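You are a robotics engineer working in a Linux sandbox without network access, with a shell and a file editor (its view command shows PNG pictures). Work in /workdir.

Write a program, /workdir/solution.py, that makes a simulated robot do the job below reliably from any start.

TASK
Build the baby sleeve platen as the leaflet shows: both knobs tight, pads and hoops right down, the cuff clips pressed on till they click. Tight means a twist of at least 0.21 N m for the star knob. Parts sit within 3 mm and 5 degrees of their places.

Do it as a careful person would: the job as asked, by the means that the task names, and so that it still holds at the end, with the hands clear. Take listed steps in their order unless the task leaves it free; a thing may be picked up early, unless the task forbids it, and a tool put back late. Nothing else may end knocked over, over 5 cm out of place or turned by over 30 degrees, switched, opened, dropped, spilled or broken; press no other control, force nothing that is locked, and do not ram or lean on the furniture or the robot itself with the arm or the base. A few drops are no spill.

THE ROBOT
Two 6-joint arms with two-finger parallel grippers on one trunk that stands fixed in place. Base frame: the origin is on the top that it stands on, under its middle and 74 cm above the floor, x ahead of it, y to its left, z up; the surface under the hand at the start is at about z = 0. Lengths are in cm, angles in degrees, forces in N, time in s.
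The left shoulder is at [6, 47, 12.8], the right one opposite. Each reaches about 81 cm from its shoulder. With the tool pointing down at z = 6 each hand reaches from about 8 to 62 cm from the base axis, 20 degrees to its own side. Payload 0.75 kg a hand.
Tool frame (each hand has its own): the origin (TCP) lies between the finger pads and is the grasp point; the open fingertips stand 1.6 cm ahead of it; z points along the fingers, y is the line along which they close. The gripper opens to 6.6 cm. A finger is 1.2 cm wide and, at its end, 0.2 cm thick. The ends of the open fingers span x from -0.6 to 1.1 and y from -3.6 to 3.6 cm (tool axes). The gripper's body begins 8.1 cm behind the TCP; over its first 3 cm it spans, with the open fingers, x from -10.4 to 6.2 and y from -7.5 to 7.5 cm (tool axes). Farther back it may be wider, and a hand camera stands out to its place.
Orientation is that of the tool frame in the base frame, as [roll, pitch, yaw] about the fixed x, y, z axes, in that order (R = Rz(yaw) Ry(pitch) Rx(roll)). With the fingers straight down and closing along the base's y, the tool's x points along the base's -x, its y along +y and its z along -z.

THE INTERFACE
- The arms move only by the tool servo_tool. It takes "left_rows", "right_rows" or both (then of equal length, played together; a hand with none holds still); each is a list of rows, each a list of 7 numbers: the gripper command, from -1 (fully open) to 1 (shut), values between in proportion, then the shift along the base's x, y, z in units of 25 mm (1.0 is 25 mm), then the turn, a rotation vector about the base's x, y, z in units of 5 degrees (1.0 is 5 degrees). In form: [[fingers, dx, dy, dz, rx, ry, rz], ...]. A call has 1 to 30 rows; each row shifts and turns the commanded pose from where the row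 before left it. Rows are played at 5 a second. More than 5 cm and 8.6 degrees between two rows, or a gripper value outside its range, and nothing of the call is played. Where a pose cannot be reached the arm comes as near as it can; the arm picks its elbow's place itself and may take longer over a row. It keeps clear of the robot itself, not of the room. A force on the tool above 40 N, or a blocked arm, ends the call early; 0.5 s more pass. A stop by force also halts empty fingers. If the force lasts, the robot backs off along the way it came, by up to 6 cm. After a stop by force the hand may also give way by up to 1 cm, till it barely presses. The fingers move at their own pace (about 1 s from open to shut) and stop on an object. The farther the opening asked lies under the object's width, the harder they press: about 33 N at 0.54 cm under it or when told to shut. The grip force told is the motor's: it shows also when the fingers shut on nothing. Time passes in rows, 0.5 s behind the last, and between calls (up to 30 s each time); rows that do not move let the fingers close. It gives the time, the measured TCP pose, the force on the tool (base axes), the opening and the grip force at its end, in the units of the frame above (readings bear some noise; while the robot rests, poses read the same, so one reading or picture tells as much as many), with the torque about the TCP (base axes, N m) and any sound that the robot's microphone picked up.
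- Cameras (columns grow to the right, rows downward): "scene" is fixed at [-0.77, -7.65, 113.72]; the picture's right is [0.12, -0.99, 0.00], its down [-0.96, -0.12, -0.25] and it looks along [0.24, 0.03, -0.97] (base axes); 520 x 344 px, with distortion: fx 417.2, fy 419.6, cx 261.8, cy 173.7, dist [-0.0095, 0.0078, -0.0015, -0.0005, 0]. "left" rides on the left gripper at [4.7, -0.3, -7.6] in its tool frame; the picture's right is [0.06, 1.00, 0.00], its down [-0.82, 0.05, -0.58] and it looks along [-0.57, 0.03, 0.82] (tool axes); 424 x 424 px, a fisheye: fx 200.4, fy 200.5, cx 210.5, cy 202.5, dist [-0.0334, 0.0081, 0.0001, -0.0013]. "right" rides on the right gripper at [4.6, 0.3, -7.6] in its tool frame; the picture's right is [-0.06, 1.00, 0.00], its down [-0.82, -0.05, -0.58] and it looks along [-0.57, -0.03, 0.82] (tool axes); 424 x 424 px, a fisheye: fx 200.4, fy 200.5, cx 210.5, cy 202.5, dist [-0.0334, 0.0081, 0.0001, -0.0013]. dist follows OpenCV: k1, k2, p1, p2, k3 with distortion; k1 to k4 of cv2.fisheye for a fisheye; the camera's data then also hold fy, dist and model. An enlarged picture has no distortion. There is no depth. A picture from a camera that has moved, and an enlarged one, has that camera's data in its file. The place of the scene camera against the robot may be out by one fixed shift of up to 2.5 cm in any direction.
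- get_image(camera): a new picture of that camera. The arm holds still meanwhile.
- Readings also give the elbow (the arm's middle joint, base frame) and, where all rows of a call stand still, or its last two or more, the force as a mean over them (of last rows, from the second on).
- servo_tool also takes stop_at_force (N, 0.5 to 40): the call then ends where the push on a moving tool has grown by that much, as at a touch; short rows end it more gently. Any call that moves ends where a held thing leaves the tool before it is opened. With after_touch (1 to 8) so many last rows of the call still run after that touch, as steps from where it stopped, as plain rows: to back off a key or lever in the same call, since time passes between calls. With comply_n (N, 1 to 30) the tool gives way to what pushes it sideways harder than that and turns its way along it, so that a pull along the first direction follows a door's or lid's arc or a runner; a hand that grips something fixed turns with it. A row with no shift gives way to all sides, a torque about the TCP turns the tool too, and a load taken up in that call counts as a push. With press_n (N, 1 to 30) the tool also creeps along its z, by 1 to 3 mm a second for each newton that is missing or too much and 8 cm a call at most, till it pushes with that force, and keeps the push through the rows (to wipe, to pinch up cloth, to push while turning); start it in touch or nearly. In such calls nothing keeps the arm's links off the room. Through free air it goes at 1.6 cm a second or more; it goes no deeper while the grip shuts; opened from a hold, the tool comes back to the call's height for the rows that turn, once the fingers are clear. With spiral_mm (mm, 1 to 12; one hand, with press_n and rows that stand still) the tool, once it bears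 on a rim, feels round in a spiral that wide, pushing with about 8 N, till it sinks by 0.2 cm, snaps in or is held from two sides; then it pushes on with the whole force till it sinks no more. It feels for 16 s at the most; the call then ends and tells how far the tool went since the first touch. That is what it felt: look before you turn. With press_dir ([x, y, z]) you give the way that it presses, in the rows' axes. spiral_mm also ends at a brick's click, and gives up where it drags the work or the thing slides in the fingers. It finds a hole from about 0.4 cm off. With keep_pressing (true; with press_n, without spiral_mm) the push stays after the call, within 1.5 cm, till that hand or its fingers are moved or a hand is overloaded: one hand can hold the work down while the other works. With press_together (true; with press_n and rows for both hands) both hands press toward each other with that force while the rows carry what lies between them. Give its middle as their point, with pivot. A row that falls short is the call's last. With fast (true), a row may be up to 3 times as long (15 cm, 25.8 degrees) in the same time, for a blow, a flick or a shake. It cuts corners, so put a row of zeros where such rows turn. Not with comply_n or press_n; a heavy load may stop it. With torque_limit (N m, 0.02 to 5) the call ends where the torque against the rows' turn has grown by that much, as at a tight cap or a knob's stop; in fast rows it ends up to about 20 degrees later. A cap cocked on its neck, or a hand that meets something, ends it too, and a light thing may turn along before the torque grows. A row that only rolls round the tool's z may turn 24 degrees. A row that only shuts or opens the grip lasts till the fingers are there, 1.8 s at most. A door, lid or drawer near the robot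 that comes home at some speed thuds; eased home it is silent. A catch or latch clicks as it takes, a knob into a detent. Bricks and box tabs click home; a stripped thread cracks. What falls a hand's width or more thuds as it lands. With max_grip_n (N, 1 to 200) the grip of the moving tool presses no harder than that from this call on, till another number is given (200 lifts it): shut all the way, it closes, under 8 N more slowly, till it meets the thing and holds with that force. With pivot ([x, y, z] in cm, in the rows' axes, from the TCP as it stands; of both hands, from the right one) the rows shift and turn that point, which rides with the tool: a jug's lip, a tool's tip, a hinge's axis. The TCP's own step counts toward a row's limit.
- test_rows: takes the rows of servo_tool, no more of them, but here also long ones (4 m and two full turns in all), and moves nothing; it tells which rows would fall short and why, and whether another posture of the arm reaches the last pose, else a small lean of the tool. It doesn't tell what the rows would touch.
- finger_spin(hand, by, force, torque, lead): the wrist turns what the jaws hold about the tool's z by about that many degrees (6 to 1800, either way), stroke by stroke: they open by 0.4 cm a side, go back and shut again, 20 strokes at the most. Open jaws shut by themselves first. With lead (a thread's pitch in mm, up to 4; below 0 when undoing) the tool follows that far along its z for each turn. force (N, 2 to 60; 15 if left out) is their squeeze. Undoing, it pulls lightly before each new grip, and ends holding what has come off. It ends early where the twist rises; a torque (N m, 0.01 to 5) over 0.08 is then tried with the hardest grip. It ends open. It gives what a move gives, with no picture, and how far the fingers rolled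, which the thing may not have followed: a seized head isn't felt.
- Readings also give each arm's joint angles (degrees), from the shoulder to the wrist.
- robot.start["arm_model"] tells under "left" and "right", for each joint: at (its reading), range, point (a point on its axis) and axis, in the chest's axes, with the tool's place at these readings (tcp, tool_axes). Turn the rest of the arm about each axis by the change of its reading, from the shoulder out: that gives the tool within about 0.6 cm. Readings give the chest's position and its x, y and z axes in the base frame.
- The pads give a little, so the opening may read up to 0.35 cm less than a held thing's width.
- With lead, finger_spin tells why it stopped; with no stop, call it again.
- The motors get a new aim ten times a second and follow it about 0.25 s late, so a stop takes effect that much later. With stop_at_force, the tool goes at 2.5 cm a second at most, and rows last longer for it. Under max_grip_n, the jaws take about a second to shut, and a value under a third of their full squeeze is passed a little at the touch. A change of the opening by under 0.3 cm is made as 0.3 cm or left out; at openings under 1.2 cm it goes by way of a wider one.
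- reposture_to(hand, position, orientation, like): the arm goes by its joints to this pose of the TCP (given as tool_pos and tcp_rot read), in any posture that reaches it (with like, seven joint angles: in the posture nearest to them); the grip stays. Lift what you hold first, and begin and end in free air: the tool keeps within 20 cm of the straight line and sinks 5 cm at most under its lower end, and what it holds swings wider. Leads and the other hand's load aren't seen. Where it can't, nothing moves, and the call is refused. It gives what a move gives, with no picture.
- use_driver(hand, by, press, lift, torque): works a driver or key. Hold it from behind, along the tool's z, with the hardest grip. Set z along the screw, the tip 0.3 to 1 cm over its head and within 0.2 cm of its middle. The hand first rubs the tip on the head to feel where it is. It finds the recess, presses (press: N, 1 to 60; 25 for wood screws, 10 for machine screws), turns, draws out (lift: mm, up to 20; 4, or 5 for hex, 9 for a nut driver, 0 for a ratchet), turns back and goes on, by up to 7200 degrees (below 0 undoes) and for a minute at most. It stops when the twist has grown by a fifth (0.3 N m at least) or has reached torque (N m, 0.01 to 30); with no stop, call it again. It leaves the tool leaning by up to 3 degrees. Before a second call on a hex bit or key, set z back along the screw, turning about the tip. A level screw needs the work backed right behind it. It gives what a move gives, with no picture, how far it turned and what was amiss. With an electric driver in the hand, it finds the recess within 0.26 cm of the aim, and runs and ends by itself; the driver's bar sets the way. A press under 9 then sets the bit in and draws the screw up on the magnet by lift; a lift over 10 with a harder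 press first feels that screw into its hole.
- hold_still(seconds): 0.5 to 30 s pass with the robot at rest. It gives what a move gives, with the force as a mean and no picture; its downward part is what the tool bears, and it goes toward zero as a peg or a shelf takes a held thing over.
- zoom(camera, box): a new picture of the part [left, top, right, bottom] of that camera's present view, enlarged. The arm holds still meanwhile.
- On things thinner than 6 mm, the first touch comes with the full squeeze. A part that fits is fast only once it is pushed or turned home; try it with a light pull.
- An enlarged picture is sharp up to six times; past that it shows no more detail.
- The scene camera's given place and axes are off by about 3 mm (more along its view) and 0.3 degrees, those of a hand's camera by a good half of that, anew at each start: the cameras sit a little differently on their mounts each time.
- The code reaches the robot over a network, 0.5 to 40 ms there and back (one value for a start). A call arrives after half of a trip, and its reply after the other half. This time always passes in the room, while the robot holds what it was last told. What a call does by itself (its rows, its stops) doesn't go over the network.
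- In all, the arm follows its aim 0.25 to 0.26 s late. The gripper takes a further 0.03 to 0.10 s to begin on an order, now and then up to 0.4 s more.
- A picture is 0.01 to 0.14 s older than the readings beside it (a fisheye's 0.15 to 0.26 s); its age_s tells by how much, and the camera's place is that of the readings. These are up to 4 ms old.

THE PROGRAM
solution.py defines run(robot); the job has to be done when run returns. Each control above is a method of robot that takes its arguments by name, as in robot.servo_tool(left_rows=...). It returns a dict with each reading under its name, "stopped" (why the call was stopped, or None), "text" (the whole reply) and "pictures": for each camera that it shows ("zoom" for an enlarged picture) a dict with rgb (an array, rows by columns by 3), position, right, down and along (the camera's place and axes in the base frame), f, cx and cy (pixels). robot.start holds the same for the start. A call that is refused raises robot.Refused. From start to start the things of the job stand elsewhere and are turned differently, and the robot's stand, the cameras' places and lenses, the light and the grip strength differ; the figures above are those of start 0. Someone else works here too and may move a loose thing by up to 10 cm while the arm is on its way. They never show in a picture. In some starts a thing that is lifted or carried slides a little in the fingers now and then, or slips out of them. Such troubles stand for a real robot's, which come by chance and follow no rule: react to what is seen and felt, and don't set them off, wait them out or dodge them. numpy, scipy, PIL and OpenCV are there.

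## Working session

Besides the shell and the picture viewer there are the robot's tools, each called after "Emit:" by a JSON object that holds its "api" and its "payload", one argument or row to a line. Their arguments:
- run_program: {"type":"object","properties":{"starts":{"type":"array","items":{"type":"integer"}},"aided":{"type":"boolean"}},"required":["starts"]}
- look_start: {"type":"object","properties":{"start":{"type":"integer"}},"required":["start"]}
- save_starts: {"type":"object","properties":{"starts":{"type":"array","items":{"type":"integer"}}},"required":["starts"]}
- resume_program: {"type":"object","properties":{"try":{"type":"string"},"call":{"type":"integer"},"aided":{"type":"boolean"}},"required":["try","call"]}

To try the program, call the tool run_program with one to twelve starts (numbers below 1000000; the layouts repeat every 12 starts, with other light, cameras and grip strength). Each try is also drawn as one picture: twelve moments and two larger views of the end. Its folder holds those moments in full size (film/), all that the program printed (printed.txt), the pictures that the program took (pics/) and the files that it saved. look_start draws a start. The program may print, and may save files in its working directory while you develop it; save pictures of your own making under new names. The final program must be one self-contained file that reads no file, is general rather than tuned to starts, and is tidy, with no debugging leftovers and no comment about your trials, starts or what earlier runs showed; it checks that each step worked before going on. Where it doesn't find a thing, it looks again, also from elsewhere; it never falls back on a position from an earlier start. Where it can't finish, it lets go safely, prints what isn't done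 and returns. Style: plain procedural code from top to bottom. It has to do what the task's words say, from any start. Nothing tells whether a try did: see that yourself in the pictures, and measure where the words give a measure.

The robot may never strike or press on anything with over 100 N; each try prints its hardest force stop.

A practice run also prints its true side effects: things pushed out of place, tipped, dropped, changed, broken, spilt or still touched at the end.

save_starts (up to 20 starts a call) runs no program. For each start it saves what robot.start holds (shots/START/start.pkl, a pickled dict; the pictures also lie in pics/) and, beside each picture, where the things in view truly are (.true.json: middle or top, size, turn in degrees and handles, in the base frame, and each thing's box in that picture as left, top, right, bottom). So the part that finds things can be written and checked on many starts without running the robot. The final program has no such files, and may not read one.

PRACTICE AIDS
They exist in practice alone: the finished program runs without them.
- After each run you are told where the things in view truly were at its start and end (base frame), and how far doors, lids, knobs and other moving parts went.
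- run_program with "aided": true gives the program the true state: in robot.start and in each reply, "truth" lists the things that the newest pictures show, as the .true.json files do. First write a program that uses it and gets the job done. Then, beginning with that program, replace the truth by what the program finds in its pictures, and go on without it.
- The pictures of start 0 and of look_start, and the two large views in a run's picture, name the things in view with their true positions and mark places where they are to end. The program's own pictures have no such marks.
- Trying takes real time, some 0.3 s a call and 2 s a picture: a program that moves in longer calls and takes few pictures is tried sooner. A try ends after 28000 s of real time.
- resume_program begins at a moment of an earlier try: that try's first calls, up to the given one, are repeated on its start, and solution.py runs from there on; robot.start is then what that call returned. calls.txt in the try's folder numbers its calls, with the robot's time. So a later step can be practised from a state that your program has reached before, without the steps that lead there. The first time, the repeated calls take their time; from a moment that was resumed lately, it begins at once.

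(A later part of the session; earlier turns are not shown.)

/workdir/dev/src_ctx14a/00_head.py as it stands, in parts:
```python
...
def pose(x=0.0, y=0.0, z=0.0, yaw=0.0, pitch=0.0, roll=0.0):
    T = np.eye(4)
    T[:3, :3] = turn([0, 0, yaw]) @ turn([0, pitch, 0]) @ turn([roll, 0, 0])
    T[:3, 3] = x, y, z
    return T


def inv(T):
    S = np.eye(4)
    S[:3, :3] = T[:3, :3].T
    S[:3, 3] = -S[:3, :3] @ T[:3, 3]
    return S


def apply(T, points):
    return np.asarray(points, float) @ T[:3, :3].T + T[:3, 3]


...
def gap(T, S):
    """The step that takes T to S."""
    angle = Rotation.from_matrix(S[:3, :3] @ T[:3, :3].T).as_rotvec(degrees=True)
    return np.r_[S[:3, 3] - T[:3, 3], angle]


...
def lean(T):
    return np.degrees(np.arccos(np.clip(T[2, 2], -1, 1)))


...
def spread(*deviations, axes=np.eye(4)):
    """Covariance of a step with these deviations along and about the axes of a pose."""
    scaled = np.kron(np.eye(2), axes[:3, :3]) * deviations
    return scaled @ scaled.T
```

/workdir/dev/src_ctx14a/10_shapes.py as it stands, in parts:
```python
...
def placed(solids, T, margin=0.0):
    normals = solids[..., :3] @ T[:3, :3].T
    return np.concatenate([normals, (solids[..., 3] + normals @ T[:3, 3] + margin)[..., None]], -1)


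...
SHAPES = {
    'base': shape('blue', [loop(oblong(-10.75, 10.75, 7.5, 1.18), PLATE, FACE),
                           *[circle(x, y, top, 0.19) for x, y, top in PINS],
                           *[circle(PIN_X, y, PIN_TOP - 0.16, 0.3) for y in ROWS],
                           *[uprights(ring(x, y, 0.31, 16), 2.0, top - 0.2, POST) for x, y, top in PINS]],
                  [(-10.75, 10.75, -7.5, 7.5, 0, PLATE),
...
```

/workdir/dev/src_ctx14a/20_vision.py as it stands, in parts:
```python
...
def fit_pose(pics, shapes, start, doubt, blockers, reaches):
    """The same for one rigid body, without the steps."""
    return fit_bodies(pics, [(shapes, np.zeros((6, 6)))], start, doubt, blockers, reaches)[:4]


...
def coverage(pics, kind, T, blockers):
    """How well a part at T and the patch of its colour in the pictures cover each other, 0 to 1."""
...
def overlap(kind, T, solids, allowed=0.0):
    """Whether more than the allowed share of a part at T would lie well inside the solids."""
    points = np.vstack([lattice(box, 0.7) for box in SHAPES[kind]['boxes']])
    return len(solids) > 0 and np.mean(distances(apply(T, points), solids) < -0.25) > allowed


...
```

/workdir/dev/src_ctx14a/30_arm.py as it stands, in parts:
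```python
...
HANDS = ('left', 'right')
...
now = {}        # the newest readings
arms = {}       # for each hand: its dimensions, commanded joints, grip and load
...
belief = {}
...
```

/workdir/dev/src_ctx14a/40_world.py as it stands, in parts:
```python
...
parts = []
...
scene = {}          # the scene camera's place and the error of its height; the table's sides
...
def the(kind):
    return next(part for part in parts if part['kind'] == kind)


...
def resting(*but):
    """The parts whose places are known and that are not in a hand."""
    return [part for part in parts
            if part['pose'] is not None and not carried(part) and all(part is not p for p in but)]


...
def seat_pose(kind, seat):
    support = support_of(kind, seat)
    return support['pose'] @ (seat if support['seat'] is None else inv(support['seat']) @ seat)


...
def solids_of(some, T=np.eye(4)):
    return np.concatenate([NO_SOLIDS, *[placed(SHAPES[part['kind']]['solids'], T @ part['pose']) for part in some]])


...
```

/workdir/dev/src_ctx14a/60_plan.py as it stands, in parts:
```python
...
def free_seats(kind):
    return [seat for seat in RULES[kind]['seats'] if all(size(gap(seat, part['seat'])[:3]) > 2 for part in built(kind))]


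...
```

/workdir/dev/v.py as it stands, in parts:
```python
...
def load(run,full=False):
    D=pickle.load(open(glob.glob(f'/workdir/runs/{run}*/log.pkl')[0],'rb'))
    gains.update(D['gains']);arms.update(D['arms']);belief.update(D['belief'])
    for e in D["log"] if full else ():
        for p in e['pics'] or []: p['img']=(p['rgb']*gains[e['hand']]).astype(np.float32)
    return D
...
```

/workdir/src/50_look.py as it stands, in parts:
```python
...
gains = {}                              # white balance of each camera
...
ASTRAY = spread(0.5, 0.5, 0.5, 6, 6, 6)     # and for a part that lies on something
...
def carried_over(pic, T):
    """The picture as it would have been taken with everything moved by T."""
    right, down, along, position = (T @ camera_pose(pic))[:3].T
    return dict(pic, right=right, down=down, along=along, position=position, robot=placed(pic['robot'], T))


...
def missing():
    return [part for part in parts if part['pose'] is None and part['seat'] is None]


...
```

View /workdir/m.png

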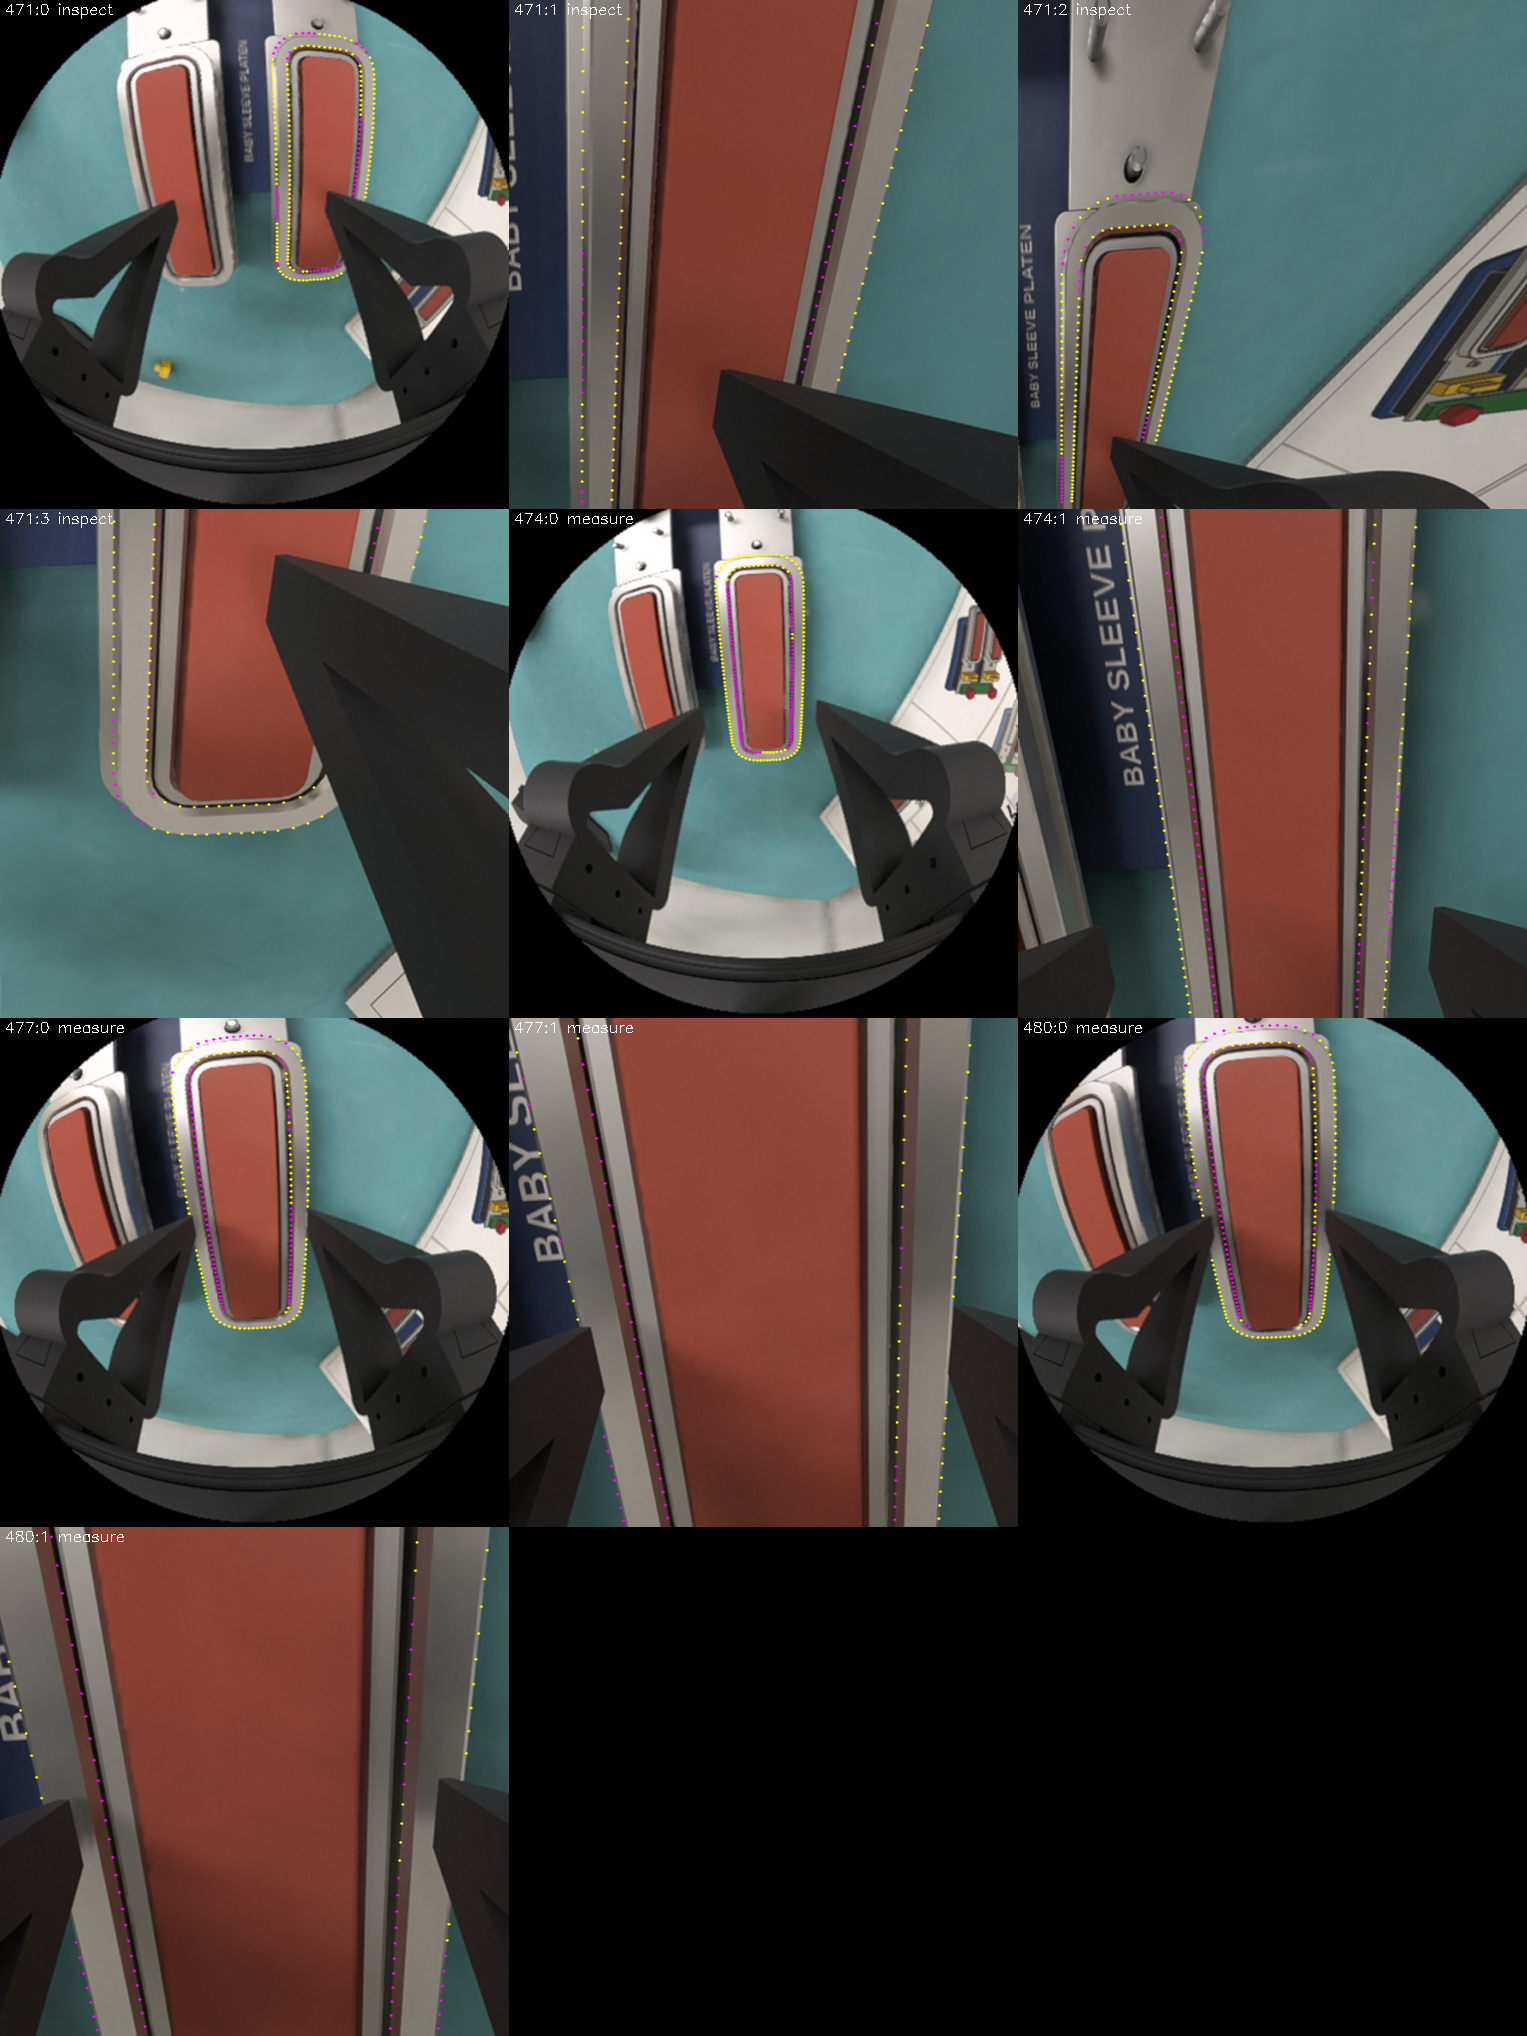

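```bash
cd /workdir; cat > dev/x63.py <<'EOF'
# extract search views: x63.py run lastline
import sys,re
exec(open('/workdir/dev/v.py').read().split("if __name__")[0])
out=[]
for run in sys.argv[1:]:
    L=open(glob.glob(f'/workdir/runs/{run}*/out.txt')[0]).read().split('\n');D=load(run)
    mark,recs=None,[]
    for i,l in enumerate(L):
        if l.startswith('  MARK'): mark=int(l.split()[1]);recs=[]
        if l.startswith('  orient platen') and L[i+2].startswith('    surprise') and float(L[i+2].split()[1])<36: recs.append(int(L[i+1].split()[1]))
        if l.startswith('  astray') and recs:
            views=[]
            for n in recs:
                e=D['log'][n];p=dict(e['pics'][0]);p['img']=(p['rgb']*gains[e['hand']]).astype(np.float32);views.append((p,e['fits'][0][1]))
            out.append(dict(run=run,line=l[:200],mark=D['marks'][mark][2],views=views));recs=[];print(run,mark,len(views),l[:100])
    del D
pickle.dump(out,open('/workdir/dev/v63.pkl','wb'))
EOF
python3 dev/x63.py 063_start90 063_start91 063_start96 062_start84 063_start93 063_start89 063_start95 063_start85; grep -l 'astray' runs/0[45]*/out.txt | tr '\n' ' '
cat > dev/t63.py <<'EOF'
import sys,time
exec(open('/workdir/dev/v.py').read().split("if __name__")[0])
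C=pickle.load(open('/workdir/dev/v63.pkl','rb'))
def setup(c):
    M=pickle.loads(c['mark']);parts[:]=M['parts'];belief.update(M['belief']);arms.update(M['arms']);scene.update(M['scene']);now.update(M['now'])
    for h in HANDS:
        if arms[h]['load'] is not None: arms[h]['load'].update(pose=None,seat=None);arms[h]['load']=None
    return [carried_over(p,the('base')['pose']@inv(T)) for p,T in c['views']]
EOF
cat > dev/t63a.py <<'EOF'
exec(open('/workdir/dev/t63.py').read())
for c in C:
    pics=setup(c);kind=c['line'].split()[1];print(c['run'],kind,len(pics),[p['kind'] for p in missing()])
    if kind not in ('hoop','riser') or c['run'].endswith('93'): continue
    taken=solids_of(resting())
    for seat in free_seats(kind):
        S=seat_pose(kind,seat)
        for G in ([pose(z=h) for h in (0,.6,1.25)]+[pose(0,.5*w,.6,roll=-12*w) for w in (1,-1)] if kind=='hoop' else [pose(z=h) for h in (0,1,2,3,4)]):
            T,_,share,count=fit_pose(pics,[(kind,pose())],S@G,ASTRAY,taken,(0.5,0.25,0.15))
            print('   ',gap(np.eye(4),G).round(1),gap(np.eye(4),inv(S)@T).round(1),round(share,2),count,round(coverage(pics,kind,T,taken),2),overlap(kind,T,placed(taken,pose(),-.3)))
EOF
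python3 dev/t63a.py
```

```text
063_start90 12 9   astray riser []
063_start91 49 10   astray hoop [(np.float32(1.44), array([51.4, -6.2,  2.8]), -91, 61), (np.float32(1.33), array([49.
063_start96 39 10   astray hoop []
063_start96 40 10   astray hoop []
062_start84 0 9   astray hoop [(np.float32(2.12), array([ 37.6, -15.3,   4.5]), 139, 29), (np.float32(2.06), array([
063_start93 7 10   astray riser [(np.float32(2.29), array([24.6, -7. ,  2.5]), 102, 3), (np.float32(2.22), array([ 25
063_start93 8 10   astray riser [(np.float32(2.24), array([ 25.2, -10.4,   2.4]), 102, 1), (np.float32(2.23), array([
063_start93 9 10   astray riser [(np.float32(2.34), array([24.5, -7.1,  2.5]), 102, 1), (np.float32(2.26), array([ 25
063_start93 10 10   astray riser [(np.float32(2.25), array([ 25.2, -10.4,   2.4]), 102, 1), (np.float32(2.24), array([
runs/049_start48/out.txt runs/052_start48/out.txt runs/054_start48/out.txt runs/055_start48/out.txt runs/056_start48/out.txt runs/057_start67/out.txt 063_start90 riser 9 ['riser']
    [0. 0. 0. 0. 0. 0.] [-0.   0.   0.2  4.8  1.  -0.1] 0.17 158 0.64 False
    [0. 0. 1. 0. 0. 0.] [ 0.1 -0.1  1.   2.  -1.4 -0.7] 0.24 225 0.69 False
    [0. 0. 2. 0. 0. 0.] [ 0.   0.1  2.2  0.9 -1.1 -0.7] 0.33 344 0.75 False
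    [0. 0. 3. 0. 0. 0.] [ 0.  -0.1  3.   0.  -3.6  0.1] 0.61 607 0.77 False
    [0. 0. 4. 0. 0. 0.] [-0.2 -0.2  3.5 -2.4  0.3  0.3] 0.35 358 0.72 False
063_start91 hoop 10 ['hoop']
    [0. 0. 0. 0. 0. 0.] [-0.   0.  -0.   4.7 -0.6 -0.1] 0.7 1040 0.83 False
    [0.  0.  0.6 0.  0.  0. ] [ 0.1 -0.1  0.2  1.4 -0.6 -0.2] 0.62 915 0.84 False
    [0.  0.  1.2 0.  0.  0. ] [ 0.1  0.   0.4  2.7 -1.1 -0. ] 0.55 809 0.84 False
    [  0.    0.5   0.6 -12.    0.    0. ] [  0.1   0.5   0.3 -12.5  -0.3  -0.1] 0.44 649 0.71 False
    [ 0.  -0.5  0.6 12.   0.   0. ] [ 0.1 -0.4  0.2 12.7 -0.9  0.1] 0.38 551 0.72 False
063_start96 hoop 10 ['hoop']
    [0. 0. 0. 0. 0. 0.] [ 0.1  0.   0.1  1.2  0.5 -0.2] 0.54 932 0.82 False
    [0.  0.  0.6 0.  0.  0. ] [ 0.1  0.   0.3 -1.3 -0.7  0.1] 0.62 1064 0.84 False
    [0.  0.  1.2 0.  0.  0. ] [ 0.1 -0.   0.7 -8.1 -1.7 -0.3] 0.64 1069 0.86 False
    [  0.    0.5   0.6 -12.    0.    0. ] [  0.    0.4  -0.  -12.2   0.1   0.1] 0.43 601 0.67 False
    [ 0.  -0.5  0.6 12.   0.   0. ] [ 0.1 -0.3  0.5 18.7 -0.6 -0.2] 0.42 704 0.69 False
063_start96 hoop 10 ['hoop']
    [0. 0. 0. 0. 0. 0.] [ 0.1  0.   0.2  1.5  0.3 -0.3] 0.54 933 0.8 False
    [0.  0.  0.6 0.  0.  0. ] [ 0.1  0.1  0.3  2.2 -1.1 -0.1] 0.54 922 0.83 False
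    [0.  0.  1.2 0.  0.  0. ] [ 0.1  0.   0.8 -7.5 -3.  -0.5] 0.59 988 0.84 False
    [  0.    0.5   0.6 -12.    0.    0. ] [  0.    0.4   0.1 -13.8   0.1  -0.1] 0.45 765 0.68 False
    [ 0.  -0.5  0.6 12.   0.   0. ] [ 0.1 -0.3  0.4 17.4 -0.4 -0.3] 0.42 704 0.68 False
062_start84 hoop 9 ['hoop']
    [0. 0. 0. 0. 0. 0.] [ 0.1 -0.1 -0.4 -9.2 -0.8 -0.2] 0.54 845 0.74 False
    [0.  0.  0.6 0.  0.  0. ] [  0.1  -0.2   0.2 -14.2  -2.5  -1.3] 0.44 735 0.75 False
    [0.  0.  1.2 0.  0.  0. ] [ 0.1  0.2  0.8  0.6 -3.3 -0.8] 0.28 536 0.58 False
    [  0.    0.5   0.6 -12.    0.    0. ] [  0.    0.3   0.3 -14.5  -0.7   0. ] 0.29 532 0.61 False
    [ 0.  -0.5  0.6 12.   0.   0. ] [ 0.1 -0.5 -0.1  1.5 -1.6 -0.2] 0.48 751 0.73 False
    [0. 0. 0. 0. 0. 0.] [ 0.  -0.1 -0.2 -6.6 -1.8  0.1] 0.42 730 0.62 False
    [0.  0.  0.6 0.  0.  0. ] [ 0.   0.1  0.5 -5.4 -0.5  0.2] 0.41 726 0.59 False
    [0.  0.  1.2 0.  0.  0. ] [-0.   0.1  1.2 -0.7  0.  -0.2] 0.35 605 0.53 False
    [  0.    0.5   0.6 -12.    0.    0. ] [  0.    0.3   0.5 -12.5  -0.5   0.1] 0.33 579 0.55 False
    [ 0.  -0.5  0.6 12.   0.   0. ] [ 0.  -0.3  0.3 15.9 -0.4  0.4] 0.41 741 0.61 False
063_start93 riser 10 ['riser']
063_start93 riser 10 ['riser']
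063_start93 riser 10 ['riser']
063_start93 riser 10 ['riser']
```

```bash
cd /workdir; cat > dev/x63b.py <<'EOF'
import sys,re
exec(open('/workdir/dev/v.py').read().split("if __name__")[0])
out=[]
for run in sys.argv[1:]:
    D=load(run)
    for e in D['log']:
        if e['what']=='inspect' and e['fits'][0][0][0][0] in ('pad','hoop'):
            kind=e['fits'][0][0][0][0];pics=[dict(p,rgb=p['rgb']) for p in e['pics']]
            out.append(dict(run=run,kind=kind,pics=pics,gains=gains[e['hand']],blockers=e['blockers'],state=e['fits'][0][1]))
    del D
pickle.dump(out,open('/workdir/dev/v63b.pkl','wb'));print(len(out))
EOF
python3 dev/x63b.py 063_start85 063_start88 063_start89 063_start91 063_start92 063_start94 063_start95 063_start96 060_start75 060_start76 060_start77
cat > dev/t63b.py <<'EOF'
import sys,time
exec(open('/workdir/dev/v.py').read().split("if __name__")[0])
C=pickle.load(open('/workdir/dev/v63b.pkl','rb'))
def prep(c):
    pics=[dict(p,img=(p['rgb']*c['gains']).astype(np.float32)) for p in c['pics']];B=c['blockers']
    if c['kind']=='pad':
        pics=[carried_over(p,pose(z=.8)) for p in pics];B=np.concatenate([placed(B,pose(z=.8)),placed(SHAPES['pad']['solids'],pose(z=.8))])
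    return pics,B
G=[pose(z=h) for h in (0,1.25)]+[pose(0,.5*w,.6,roll=-12*w) for w in (1,-1)]+[pose(.6*w,0,.6,pitch=4*w) for w in (1,-1)]
for c in sorted(C,key=lambda c:c['kind']):
    pics,B=prep(c);row=[];t=time.time()
    T,_,share,count=fit_pose(pics,[('hoop',pose())],pose(),spread(.1,.1,.03,.3,.2,.5),B,(0.25,0.12,0.07))
    for g in G:
        S,_,s,n=fit_pose(pics,[('hoop',pose())],g,spread(0.3,0.3,0.2,2,1,3),B,(0.5,0.25,0.12,.07));row.append('%.2f(%.1f,%d)'%(s,S[2,3],lean(S)))
    print(c['run'][4:],c['kind'],'tight %.2f'%share,gap(np.eye(4),T)[:3].round(2),*row,'was',apply(c['state'],[(7,0,0),(-7,0,0)])[:,2].round(2))
EOF
time python3 dev/t63b.py
```

```text
44
start85 hoop tight 0.75 [-0.02  0.06  0.05] 0.76(0.1,0) 0.43(0.9,6) 0.44(0.2,17) 0.40(0.4,10) 0.65(0.2,2) 0.65(0.2,3) was [0.09 0.02]
start85 hoop tight 0.72 [-0.02  0.04  0.04] 0.73(0.0,0) 0.62(0.4,6) 0.32(0.2,6) 0.39(0.3,7) 0.62(0.3,5) 0.62(0.3,6) was [ 0.12 -0.05]
start88 hoop tight 0.70 [ 0.   -0.04 -0.  ] 0.70(-0.0,0) 0.36(1.3,7) 0.47(-0.0,13) 0.47(0.4,9) 0.51(0.1,4) 0.44(0.4,3) was [-0.05  0.01]
start88 hoop tight 0.77 [ 0.05  0.   -0.02] 0.77(-0.0,0) 0.28(0.9,2) 0.35(0.1,14) 0.41(0.0,15) 0.76(-0.0,0) 0.51(0.1,3) was [-0.04  0.01]
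start89 hoop tight 0.76 [0.04 0.02 0.02] 0.76(0.0,0) 0.48(1.1,3) 0.41(0.1,14) 0.34(0.2,10) 0.58(0.0,3) 0.48(0.3,4) was [0.02 0.02]
start89 hoop tight 0.75 [-0.02  0.02  0.01] 0.77(0.0,0) 0.40(1.1,4) 0.39(0.1,13) 0.32(0.4,10) 0.47(0.2,3) 0.62(0.1,1) was [-0.01  0.04]
start91 hoop tight 0.68 [-0.06  0.03  0.03] 0.68(0.0,0) 0.35(1.0,1) 0.57(0.2,15) 0.30(0.3,8) 0.47(0.3,3) 0.54(0.0,3) was [0.03 0.05]
start91 hoop tight 0.70 [-0.01 -0.05  0.04] 0.77(0.1,2) 0.45(0.9,1) 0.42(0.5,13) 0.54(0.3,17) 0.62(0.4,3) 0.65(0.2,5) was [0.31 0.19]
start92 hoop tight 0.76 [-0.03  0.03 -0.02] 0.76(-0.0,0) 0.46(0.5,2) 0.40(0.1,13) 0.33(0.3,12) 0.44(0.2,4) 0.48(0.2,3) was [-0.02 -0.03]
start92 hoop tight 0.78 [0.02 0.05 0.02] 0.78(0.0,0) 0.46(0.5,1) 0.37(0.2,14) 0.42(0.2,12) 0.79(0.0,0) 0.49(0.3,2) was [ 0.09 -0.08]
start94 hoop tight 0.75 [-0.01 -0.01 -0.02] 0.76(-0.0,0) 0.32(1.1,1) 0.37(0.3,11) 0.41(0.3,13) 0.52(0.1,4) 0.50(0.2,3) was [-0.03 -0.01]
start94 hoop tight 0.74 [0.05 0.03 0.06] 0.73(0.1,0) 0.41(0.6,2) 0.37(0.1,14) 0.39(0.1,15) 0.74(0.1,0) 0.55(0.2,3) was [ 0.12 -0.01]
start95 hoop tight 0.73 [-0.    0.01  0.  ] 0.71(0.0,1) 0.39(1.2,1) 0.55(0.3,15) 0.52(0.3,15) 0.55(0.1,1) 0.44(0.2,3) was [-0.01  0.01]
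start95 hoop tight 0.64 [ 0.03 -0.02  0.03] 0.62(0.1,3) 0.40(0.6,1) 0.42(0.2,16) 0.33(0.4,11) 0.45(0.5,3) 0.50(0.3,2) was [0.05 0.17]
start96 hoop tight 0.72 [ 0.02 -0.03 -0.01] 0.72(-0.0,0) 0.43(0.4,2) 0.34(0.0,15) 0.49(0.3,16) 0.53(-0.0,3) 0.70(0.0,0) was [-0.05  0.03]
start75 hoop tight 0.66 [-0.01  0.02 -0.02] 0.66(-0.0,0) 0.33(0.7,2) 0.42(0.1,14) 0.48(0.3,17) 0.43(0.3,2) 0.58(0.1,1) was [-0.04 -0.02]
start75 hoop tight 0.80 [-0.03  0.01  0.02] 0.81(0.0,0) 0.38(0.9,2) 0.56(0.4,18) 0.38(0.1,13) 0.55(0.1,2) 0.78(0.0,0) was [-0.03  0.04]
start76 hoop tight 0.75 [ 0.01 -0.01 -0.02] 0.75(-0.0,0) 0.50(1.1,0) 0.33(0.3,11) 0.35(0.2,12) 0.53(0.3,4) 0.46(0.4,3) was [-0.   -0.03]
start76 hoop tight 0.81 [0.   0.07 0.07] 0.81(0.1,0) 0.38(1.2,4) 0.51(0.3,16) 0.45(0.1,14) 0.79(0.1,0) 0.63(0.2,3) was [ 0.13 -0.05]
start77 hoop tight 0.73 [-0.02 -0.02  0.  ] 0.73(0.0,0) 0.43(1.1,4) 0.54(0.3,16) 0.57(0.2,16) 0.49(0.1,4) 0.52(0.1,2) was [ 0.03 -0.02]
start77 hoop tight 0.79 [ 0.01  0.01 -0.  ] 0.79(-0.0,0) 0.48(0.5,2) 0.41(0.1,15) 0.37(0.1,15) 0.42(0.3,2) 0.62(0.1,1) was [-0.01  0.  ]
start85 pad tight 0.22 [ 0.    0.02 -0.08] 0.52(-0.6,8) 0.29(1.4,6) 0.38(0.2,16) 0.38(0.3,12) 0.29(0.4,4) 0.31(0.5,4) was [ 0.01 -0.04]
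start85 pad tight 0.24 [ 0.01 -0.02 -0.03] 0.47(-0.8,1) 0.30(1.8,0) 0.40(-0.1,19) 0.35(0.0,17) 0.23(0.7,6) 0.27(0.6,6) was [-0.06 -0.02]
start88 pad tight 0.42 [-0.05 -0.06 -0.03] 0.54(-0.1,11) 0.33(0.8,10) 0.34(-0.1,11) 0.47(0.1,7) 0.44(0.3,7) 0.45(0.3,11) was [-0.04 -0.02]
start88 pad tight 0.28 [ 0.01  0.04 -0.09] 0.37(-0.7,5) 0.27(2.0,0) 0.34(0.1,14) 0.34(0.1,17) 0.33(0.3,7) 0.32(0.2,4) was [-0.06 -0.03]
start89 pad tight 0.33 [-0.04 -0.05 -0.03] 0.57(-0.6,8) 0.30(1.9,0) 0.47(-0.1,19) 0.41(0.0,13) 0.30(0.9,7) 0.33(0.3,6) was [-0.03 -0.03]
start89 pad tight 0.40 [-0.01 -0.01 -0.09] 0.54(-0.1,4) 0.39(0.5,15) 0.25(0.6,13) 0.37(0.0,0) 0.36(0.2,9) 0.43(0.3,11) was [ 0.01 -0.05]
start91 pad tight 0.29 [-0.03 -0.05 -0.08] 0.31(-0.6,3) 0.27(2.1,0) 0.35(0.1,16) 0.35(0.2,11) 0.22(0.6,3) 0.26(0.3,7) was [-0.05 -0.06]
start91 pad tight 0.26 [-0.01 -0.05 -0.04] 0.48(-0.8,5) 0.33(1.8,0) 0.51(-0.2,20) 0.41(-0.1,19) 0.20(0.9,5) 0.24(0.4,5) was [-0.03 -0.04]
start92 pad tight 0.38 [-0.06  0.04 -0.11] 0.50(-0.6,8) 0.32(2.0,0) 0.49(-0.1,19) 0.35(0.0,18) 0.33(1.0,2) 0.37(0.2,8) was [-0.05 -0.02]
start92 pad tight 0.29 [-0.04 -0.04 -0.05] 0.50(-0.7,1) 0.30(2.1,0) 0.37(0.1,16) 0.32(0.0,17) 0.30(1.1,6) 0.36(0.2,7) was [-0.06 -0.03]
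start94 pad tight 0.31 [ 0.03  0.03 -0.07] 0.44(-0.6,5) 0.34(2.0,0) 0.34(0.1,17) 0.38(0.0,16) 0.36(0.3,7) 0.27(0.7,3) was [-0.03 -0.04]
start94 pad tight 0.30 [-0.03  0.04 -0.05] 0.38(-0.6,3) 0.27(2.1,0) 0.34(0.2,11) 0.39(0.1,12) 0.39(0.3,7) 0.30(0.4,3) was [-0.03  0.01]
start95 pad tight 0.33 [-0.05 -0.01 -0.1 ] 0.42(-0.5,2) 0.30(1.9,2) 0.46(0.4,18) 0.39(0.1,17) 0.28(0.2,6) 0.30(0.7,3) was [ 0.4  -0.08]
start95 pad tight 0.32 [-0.02  0.02 -0.09] 0.51(-0.6,2) 0.33(1.3,2) 0.40(0.0,16) 0.31(0.1,16) 0.31(0.2,6) 0.30(0.2,6) was [-0.03  0.01]
start95 pad tight 0.37 [ 0.01  0.05 -0.09] 0.55(-0.6,1) 0.32(2.3,0) 0.34(0.2,14) 0.46(0.3,11) 0.36(0.2,3) 0.37(0.2,3) was [-0.   -0.04]
start96 pad tight 0.31 [-0.02 -0.04 -0.06] 0.49(-0.6,8) 0.26(2.0,0) 0.36(0.0,18) 0.44(-0.1,18) 0.23(0.3,3) 0.32(0.2,7) was [ 0.01 -0.02]
start96 pad tight 0.36 [-0.03 -0.02 -0.01] 0.40(0.0,4) 0.32(0.1,7) 0.37(-0.2,4) 0.24(0.4,12) 0.39(-0.0,4) 0.44(0.1,7) was [-0.03 -0.01]
start75 pad tight 0.31 [ 0.03 -0.06 -0.02] 0.53(-0.8,1) 0.32(1.8,0) 0.40(-0.1,19) 0.30(0.2,15) 0.24(0.3,5) 0.23(1.3,5) was [-0.04 -0.05]
start75 pad tight 0.34 [-0.    0.04 -0.07] 0.49(-0.7,2) 0.29(2.0,2) 0.38(0.2,13) 0.32(0.2,12) 0.31(0.2,5) 0.27(0.5,4) was [-0.03 -0.  ]
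start76 pad tight 0.36 [ 0.02  0.05 -0.12] 0.54(-0.4,9) 0.40(1.2,0) 0.32(0.2,15) 0.28(0.2,14) 0.39(0.7,5) 0.46(0.2,4) was [-0.02  0.  ]
start76 pad tight 0.28 [ 0.02  0.02 -0.12] 0.48(-0.6,1) 0.33(2.0,1) 0.36(0.1,15) 0.38(0.0,18) 0.29(0.6,2) 0.32(0.2,4) was [-0.05 -0.03]
start77 pad tight 0.21 [ 0.06  0.04 -0.08] 0.54(-0.7,0) 0.33(1.9,0) 0.53(-0.1,21) 0.41(-0.2,19) 0.34(0.3,6) 0.27(1.5,4) was [-0.02 -0.05]
start77 pad tight 0.54 [ 0.03 -0.02 -0.06] 0.54(0.1,7) 0.53(0.4,14) 0.27(0.7,9) 0.36(0.2,6) 0.53(0.1,7) 0.55(0.1,8) was [ 0.01 -0.03]
real	0m32.188s
user	0m32.220s
sys	0m0.136s
```

```bash
cd /workdir && ls src dev | head -100 && wc -l src/* && cat build.sh && cat dev/ed.py
```

```text
dev:
F.pkl
_all.py
b_knob.py
b_pad.py
b_pad2.py
baseT.pkl
bedT.pkl
bundle.py
c0.py
drop.py
drop2.py
e1.py
e10.py
e11.py
e12.py
e13.py
e14.py
e15.py
e16.py
e17.py
e18.py
e19.py
e2.py
e20.py
e3.py
e4.py
e5.py
e6.py
e7.py
e8.py
ed.py
ed13.py
ed14a.py
ed14b.py
errs.pkl
errs.py
explib.py
f49.pkl
final_058.py
g_base.py
g_fing.py
g_fing2.py
g_parts.py
geo0.py
gl.py
hook.py
j49.py
j49b.py
j49c.py
k0.py
k108.py
k72.py
k74.py
mark.py
names.py
opt.py
opt4.py
ov0.py
ov1.py
p1.py
p10.py
p11.py
p12.py
p13.py
p14.py
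p15.py
p16.py
p17.py
p18.py
p19.py
p2.py
p20.py
p21.py
p22.py
p23.py
p24.py
p3.py
p4.py
p5.py
p6.py
p7.py
p8.py
p9.py
r72.py
r72b.py
reachable.py
sim.py
src_ctx10
src_ctx11
src_ctx12
src_ctx13a
src_ctx13b
src_ctx14a
src_ctx3
src_ctx4
src_ctx5
src_ctx6
src_ctx7
src_ctx8
    81 src/00_head.py
   184 src/10_shapes.py
   372 src/20_vision.py
   299 src/30_arm.py
   210 src/40_world.py
   490 src/50_look.py
   488 src/60_plan.py
   428 src/70_act.py
   142 src/80_job.py
  2694 total
#!/bin/bash
# build.sh devfile : dev build;  build.sh : final build
cd /workdir
if [ -n "$1" ]; then cat src/[0-9]*.py dev/hook.py "$@" > solution.py; else cat src/[0-9]*.py | grep -v '# dev$' > solution.py; fi
python3 -m py_compile solution.py && python3 -m pyflakes solution.py 2>/dev/null; wc -l solution.py
def sub(f,old,new,n=1):
    f='/workdir/src/'+[g for g in __import__('os').listdir('/workdir/src') if g.startswith(f)][0]
    s=open(f).read();assert s.count(old)>=1,(f,old);open(f,'w').write(s.replace(old,new) if n==0 else s.replace(old,new,n))
def cut(f,a,b,new):
    f='/workdir/src/'+[g for g in __import__('os').listdir('/workdir/src') if g.startswith(f)][0]
    s=open(f).read();i=s.index(a);j=s.index(b,i+1) if b else len(s);open(f,'w').write(s[:i]+new+s[j:])
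```

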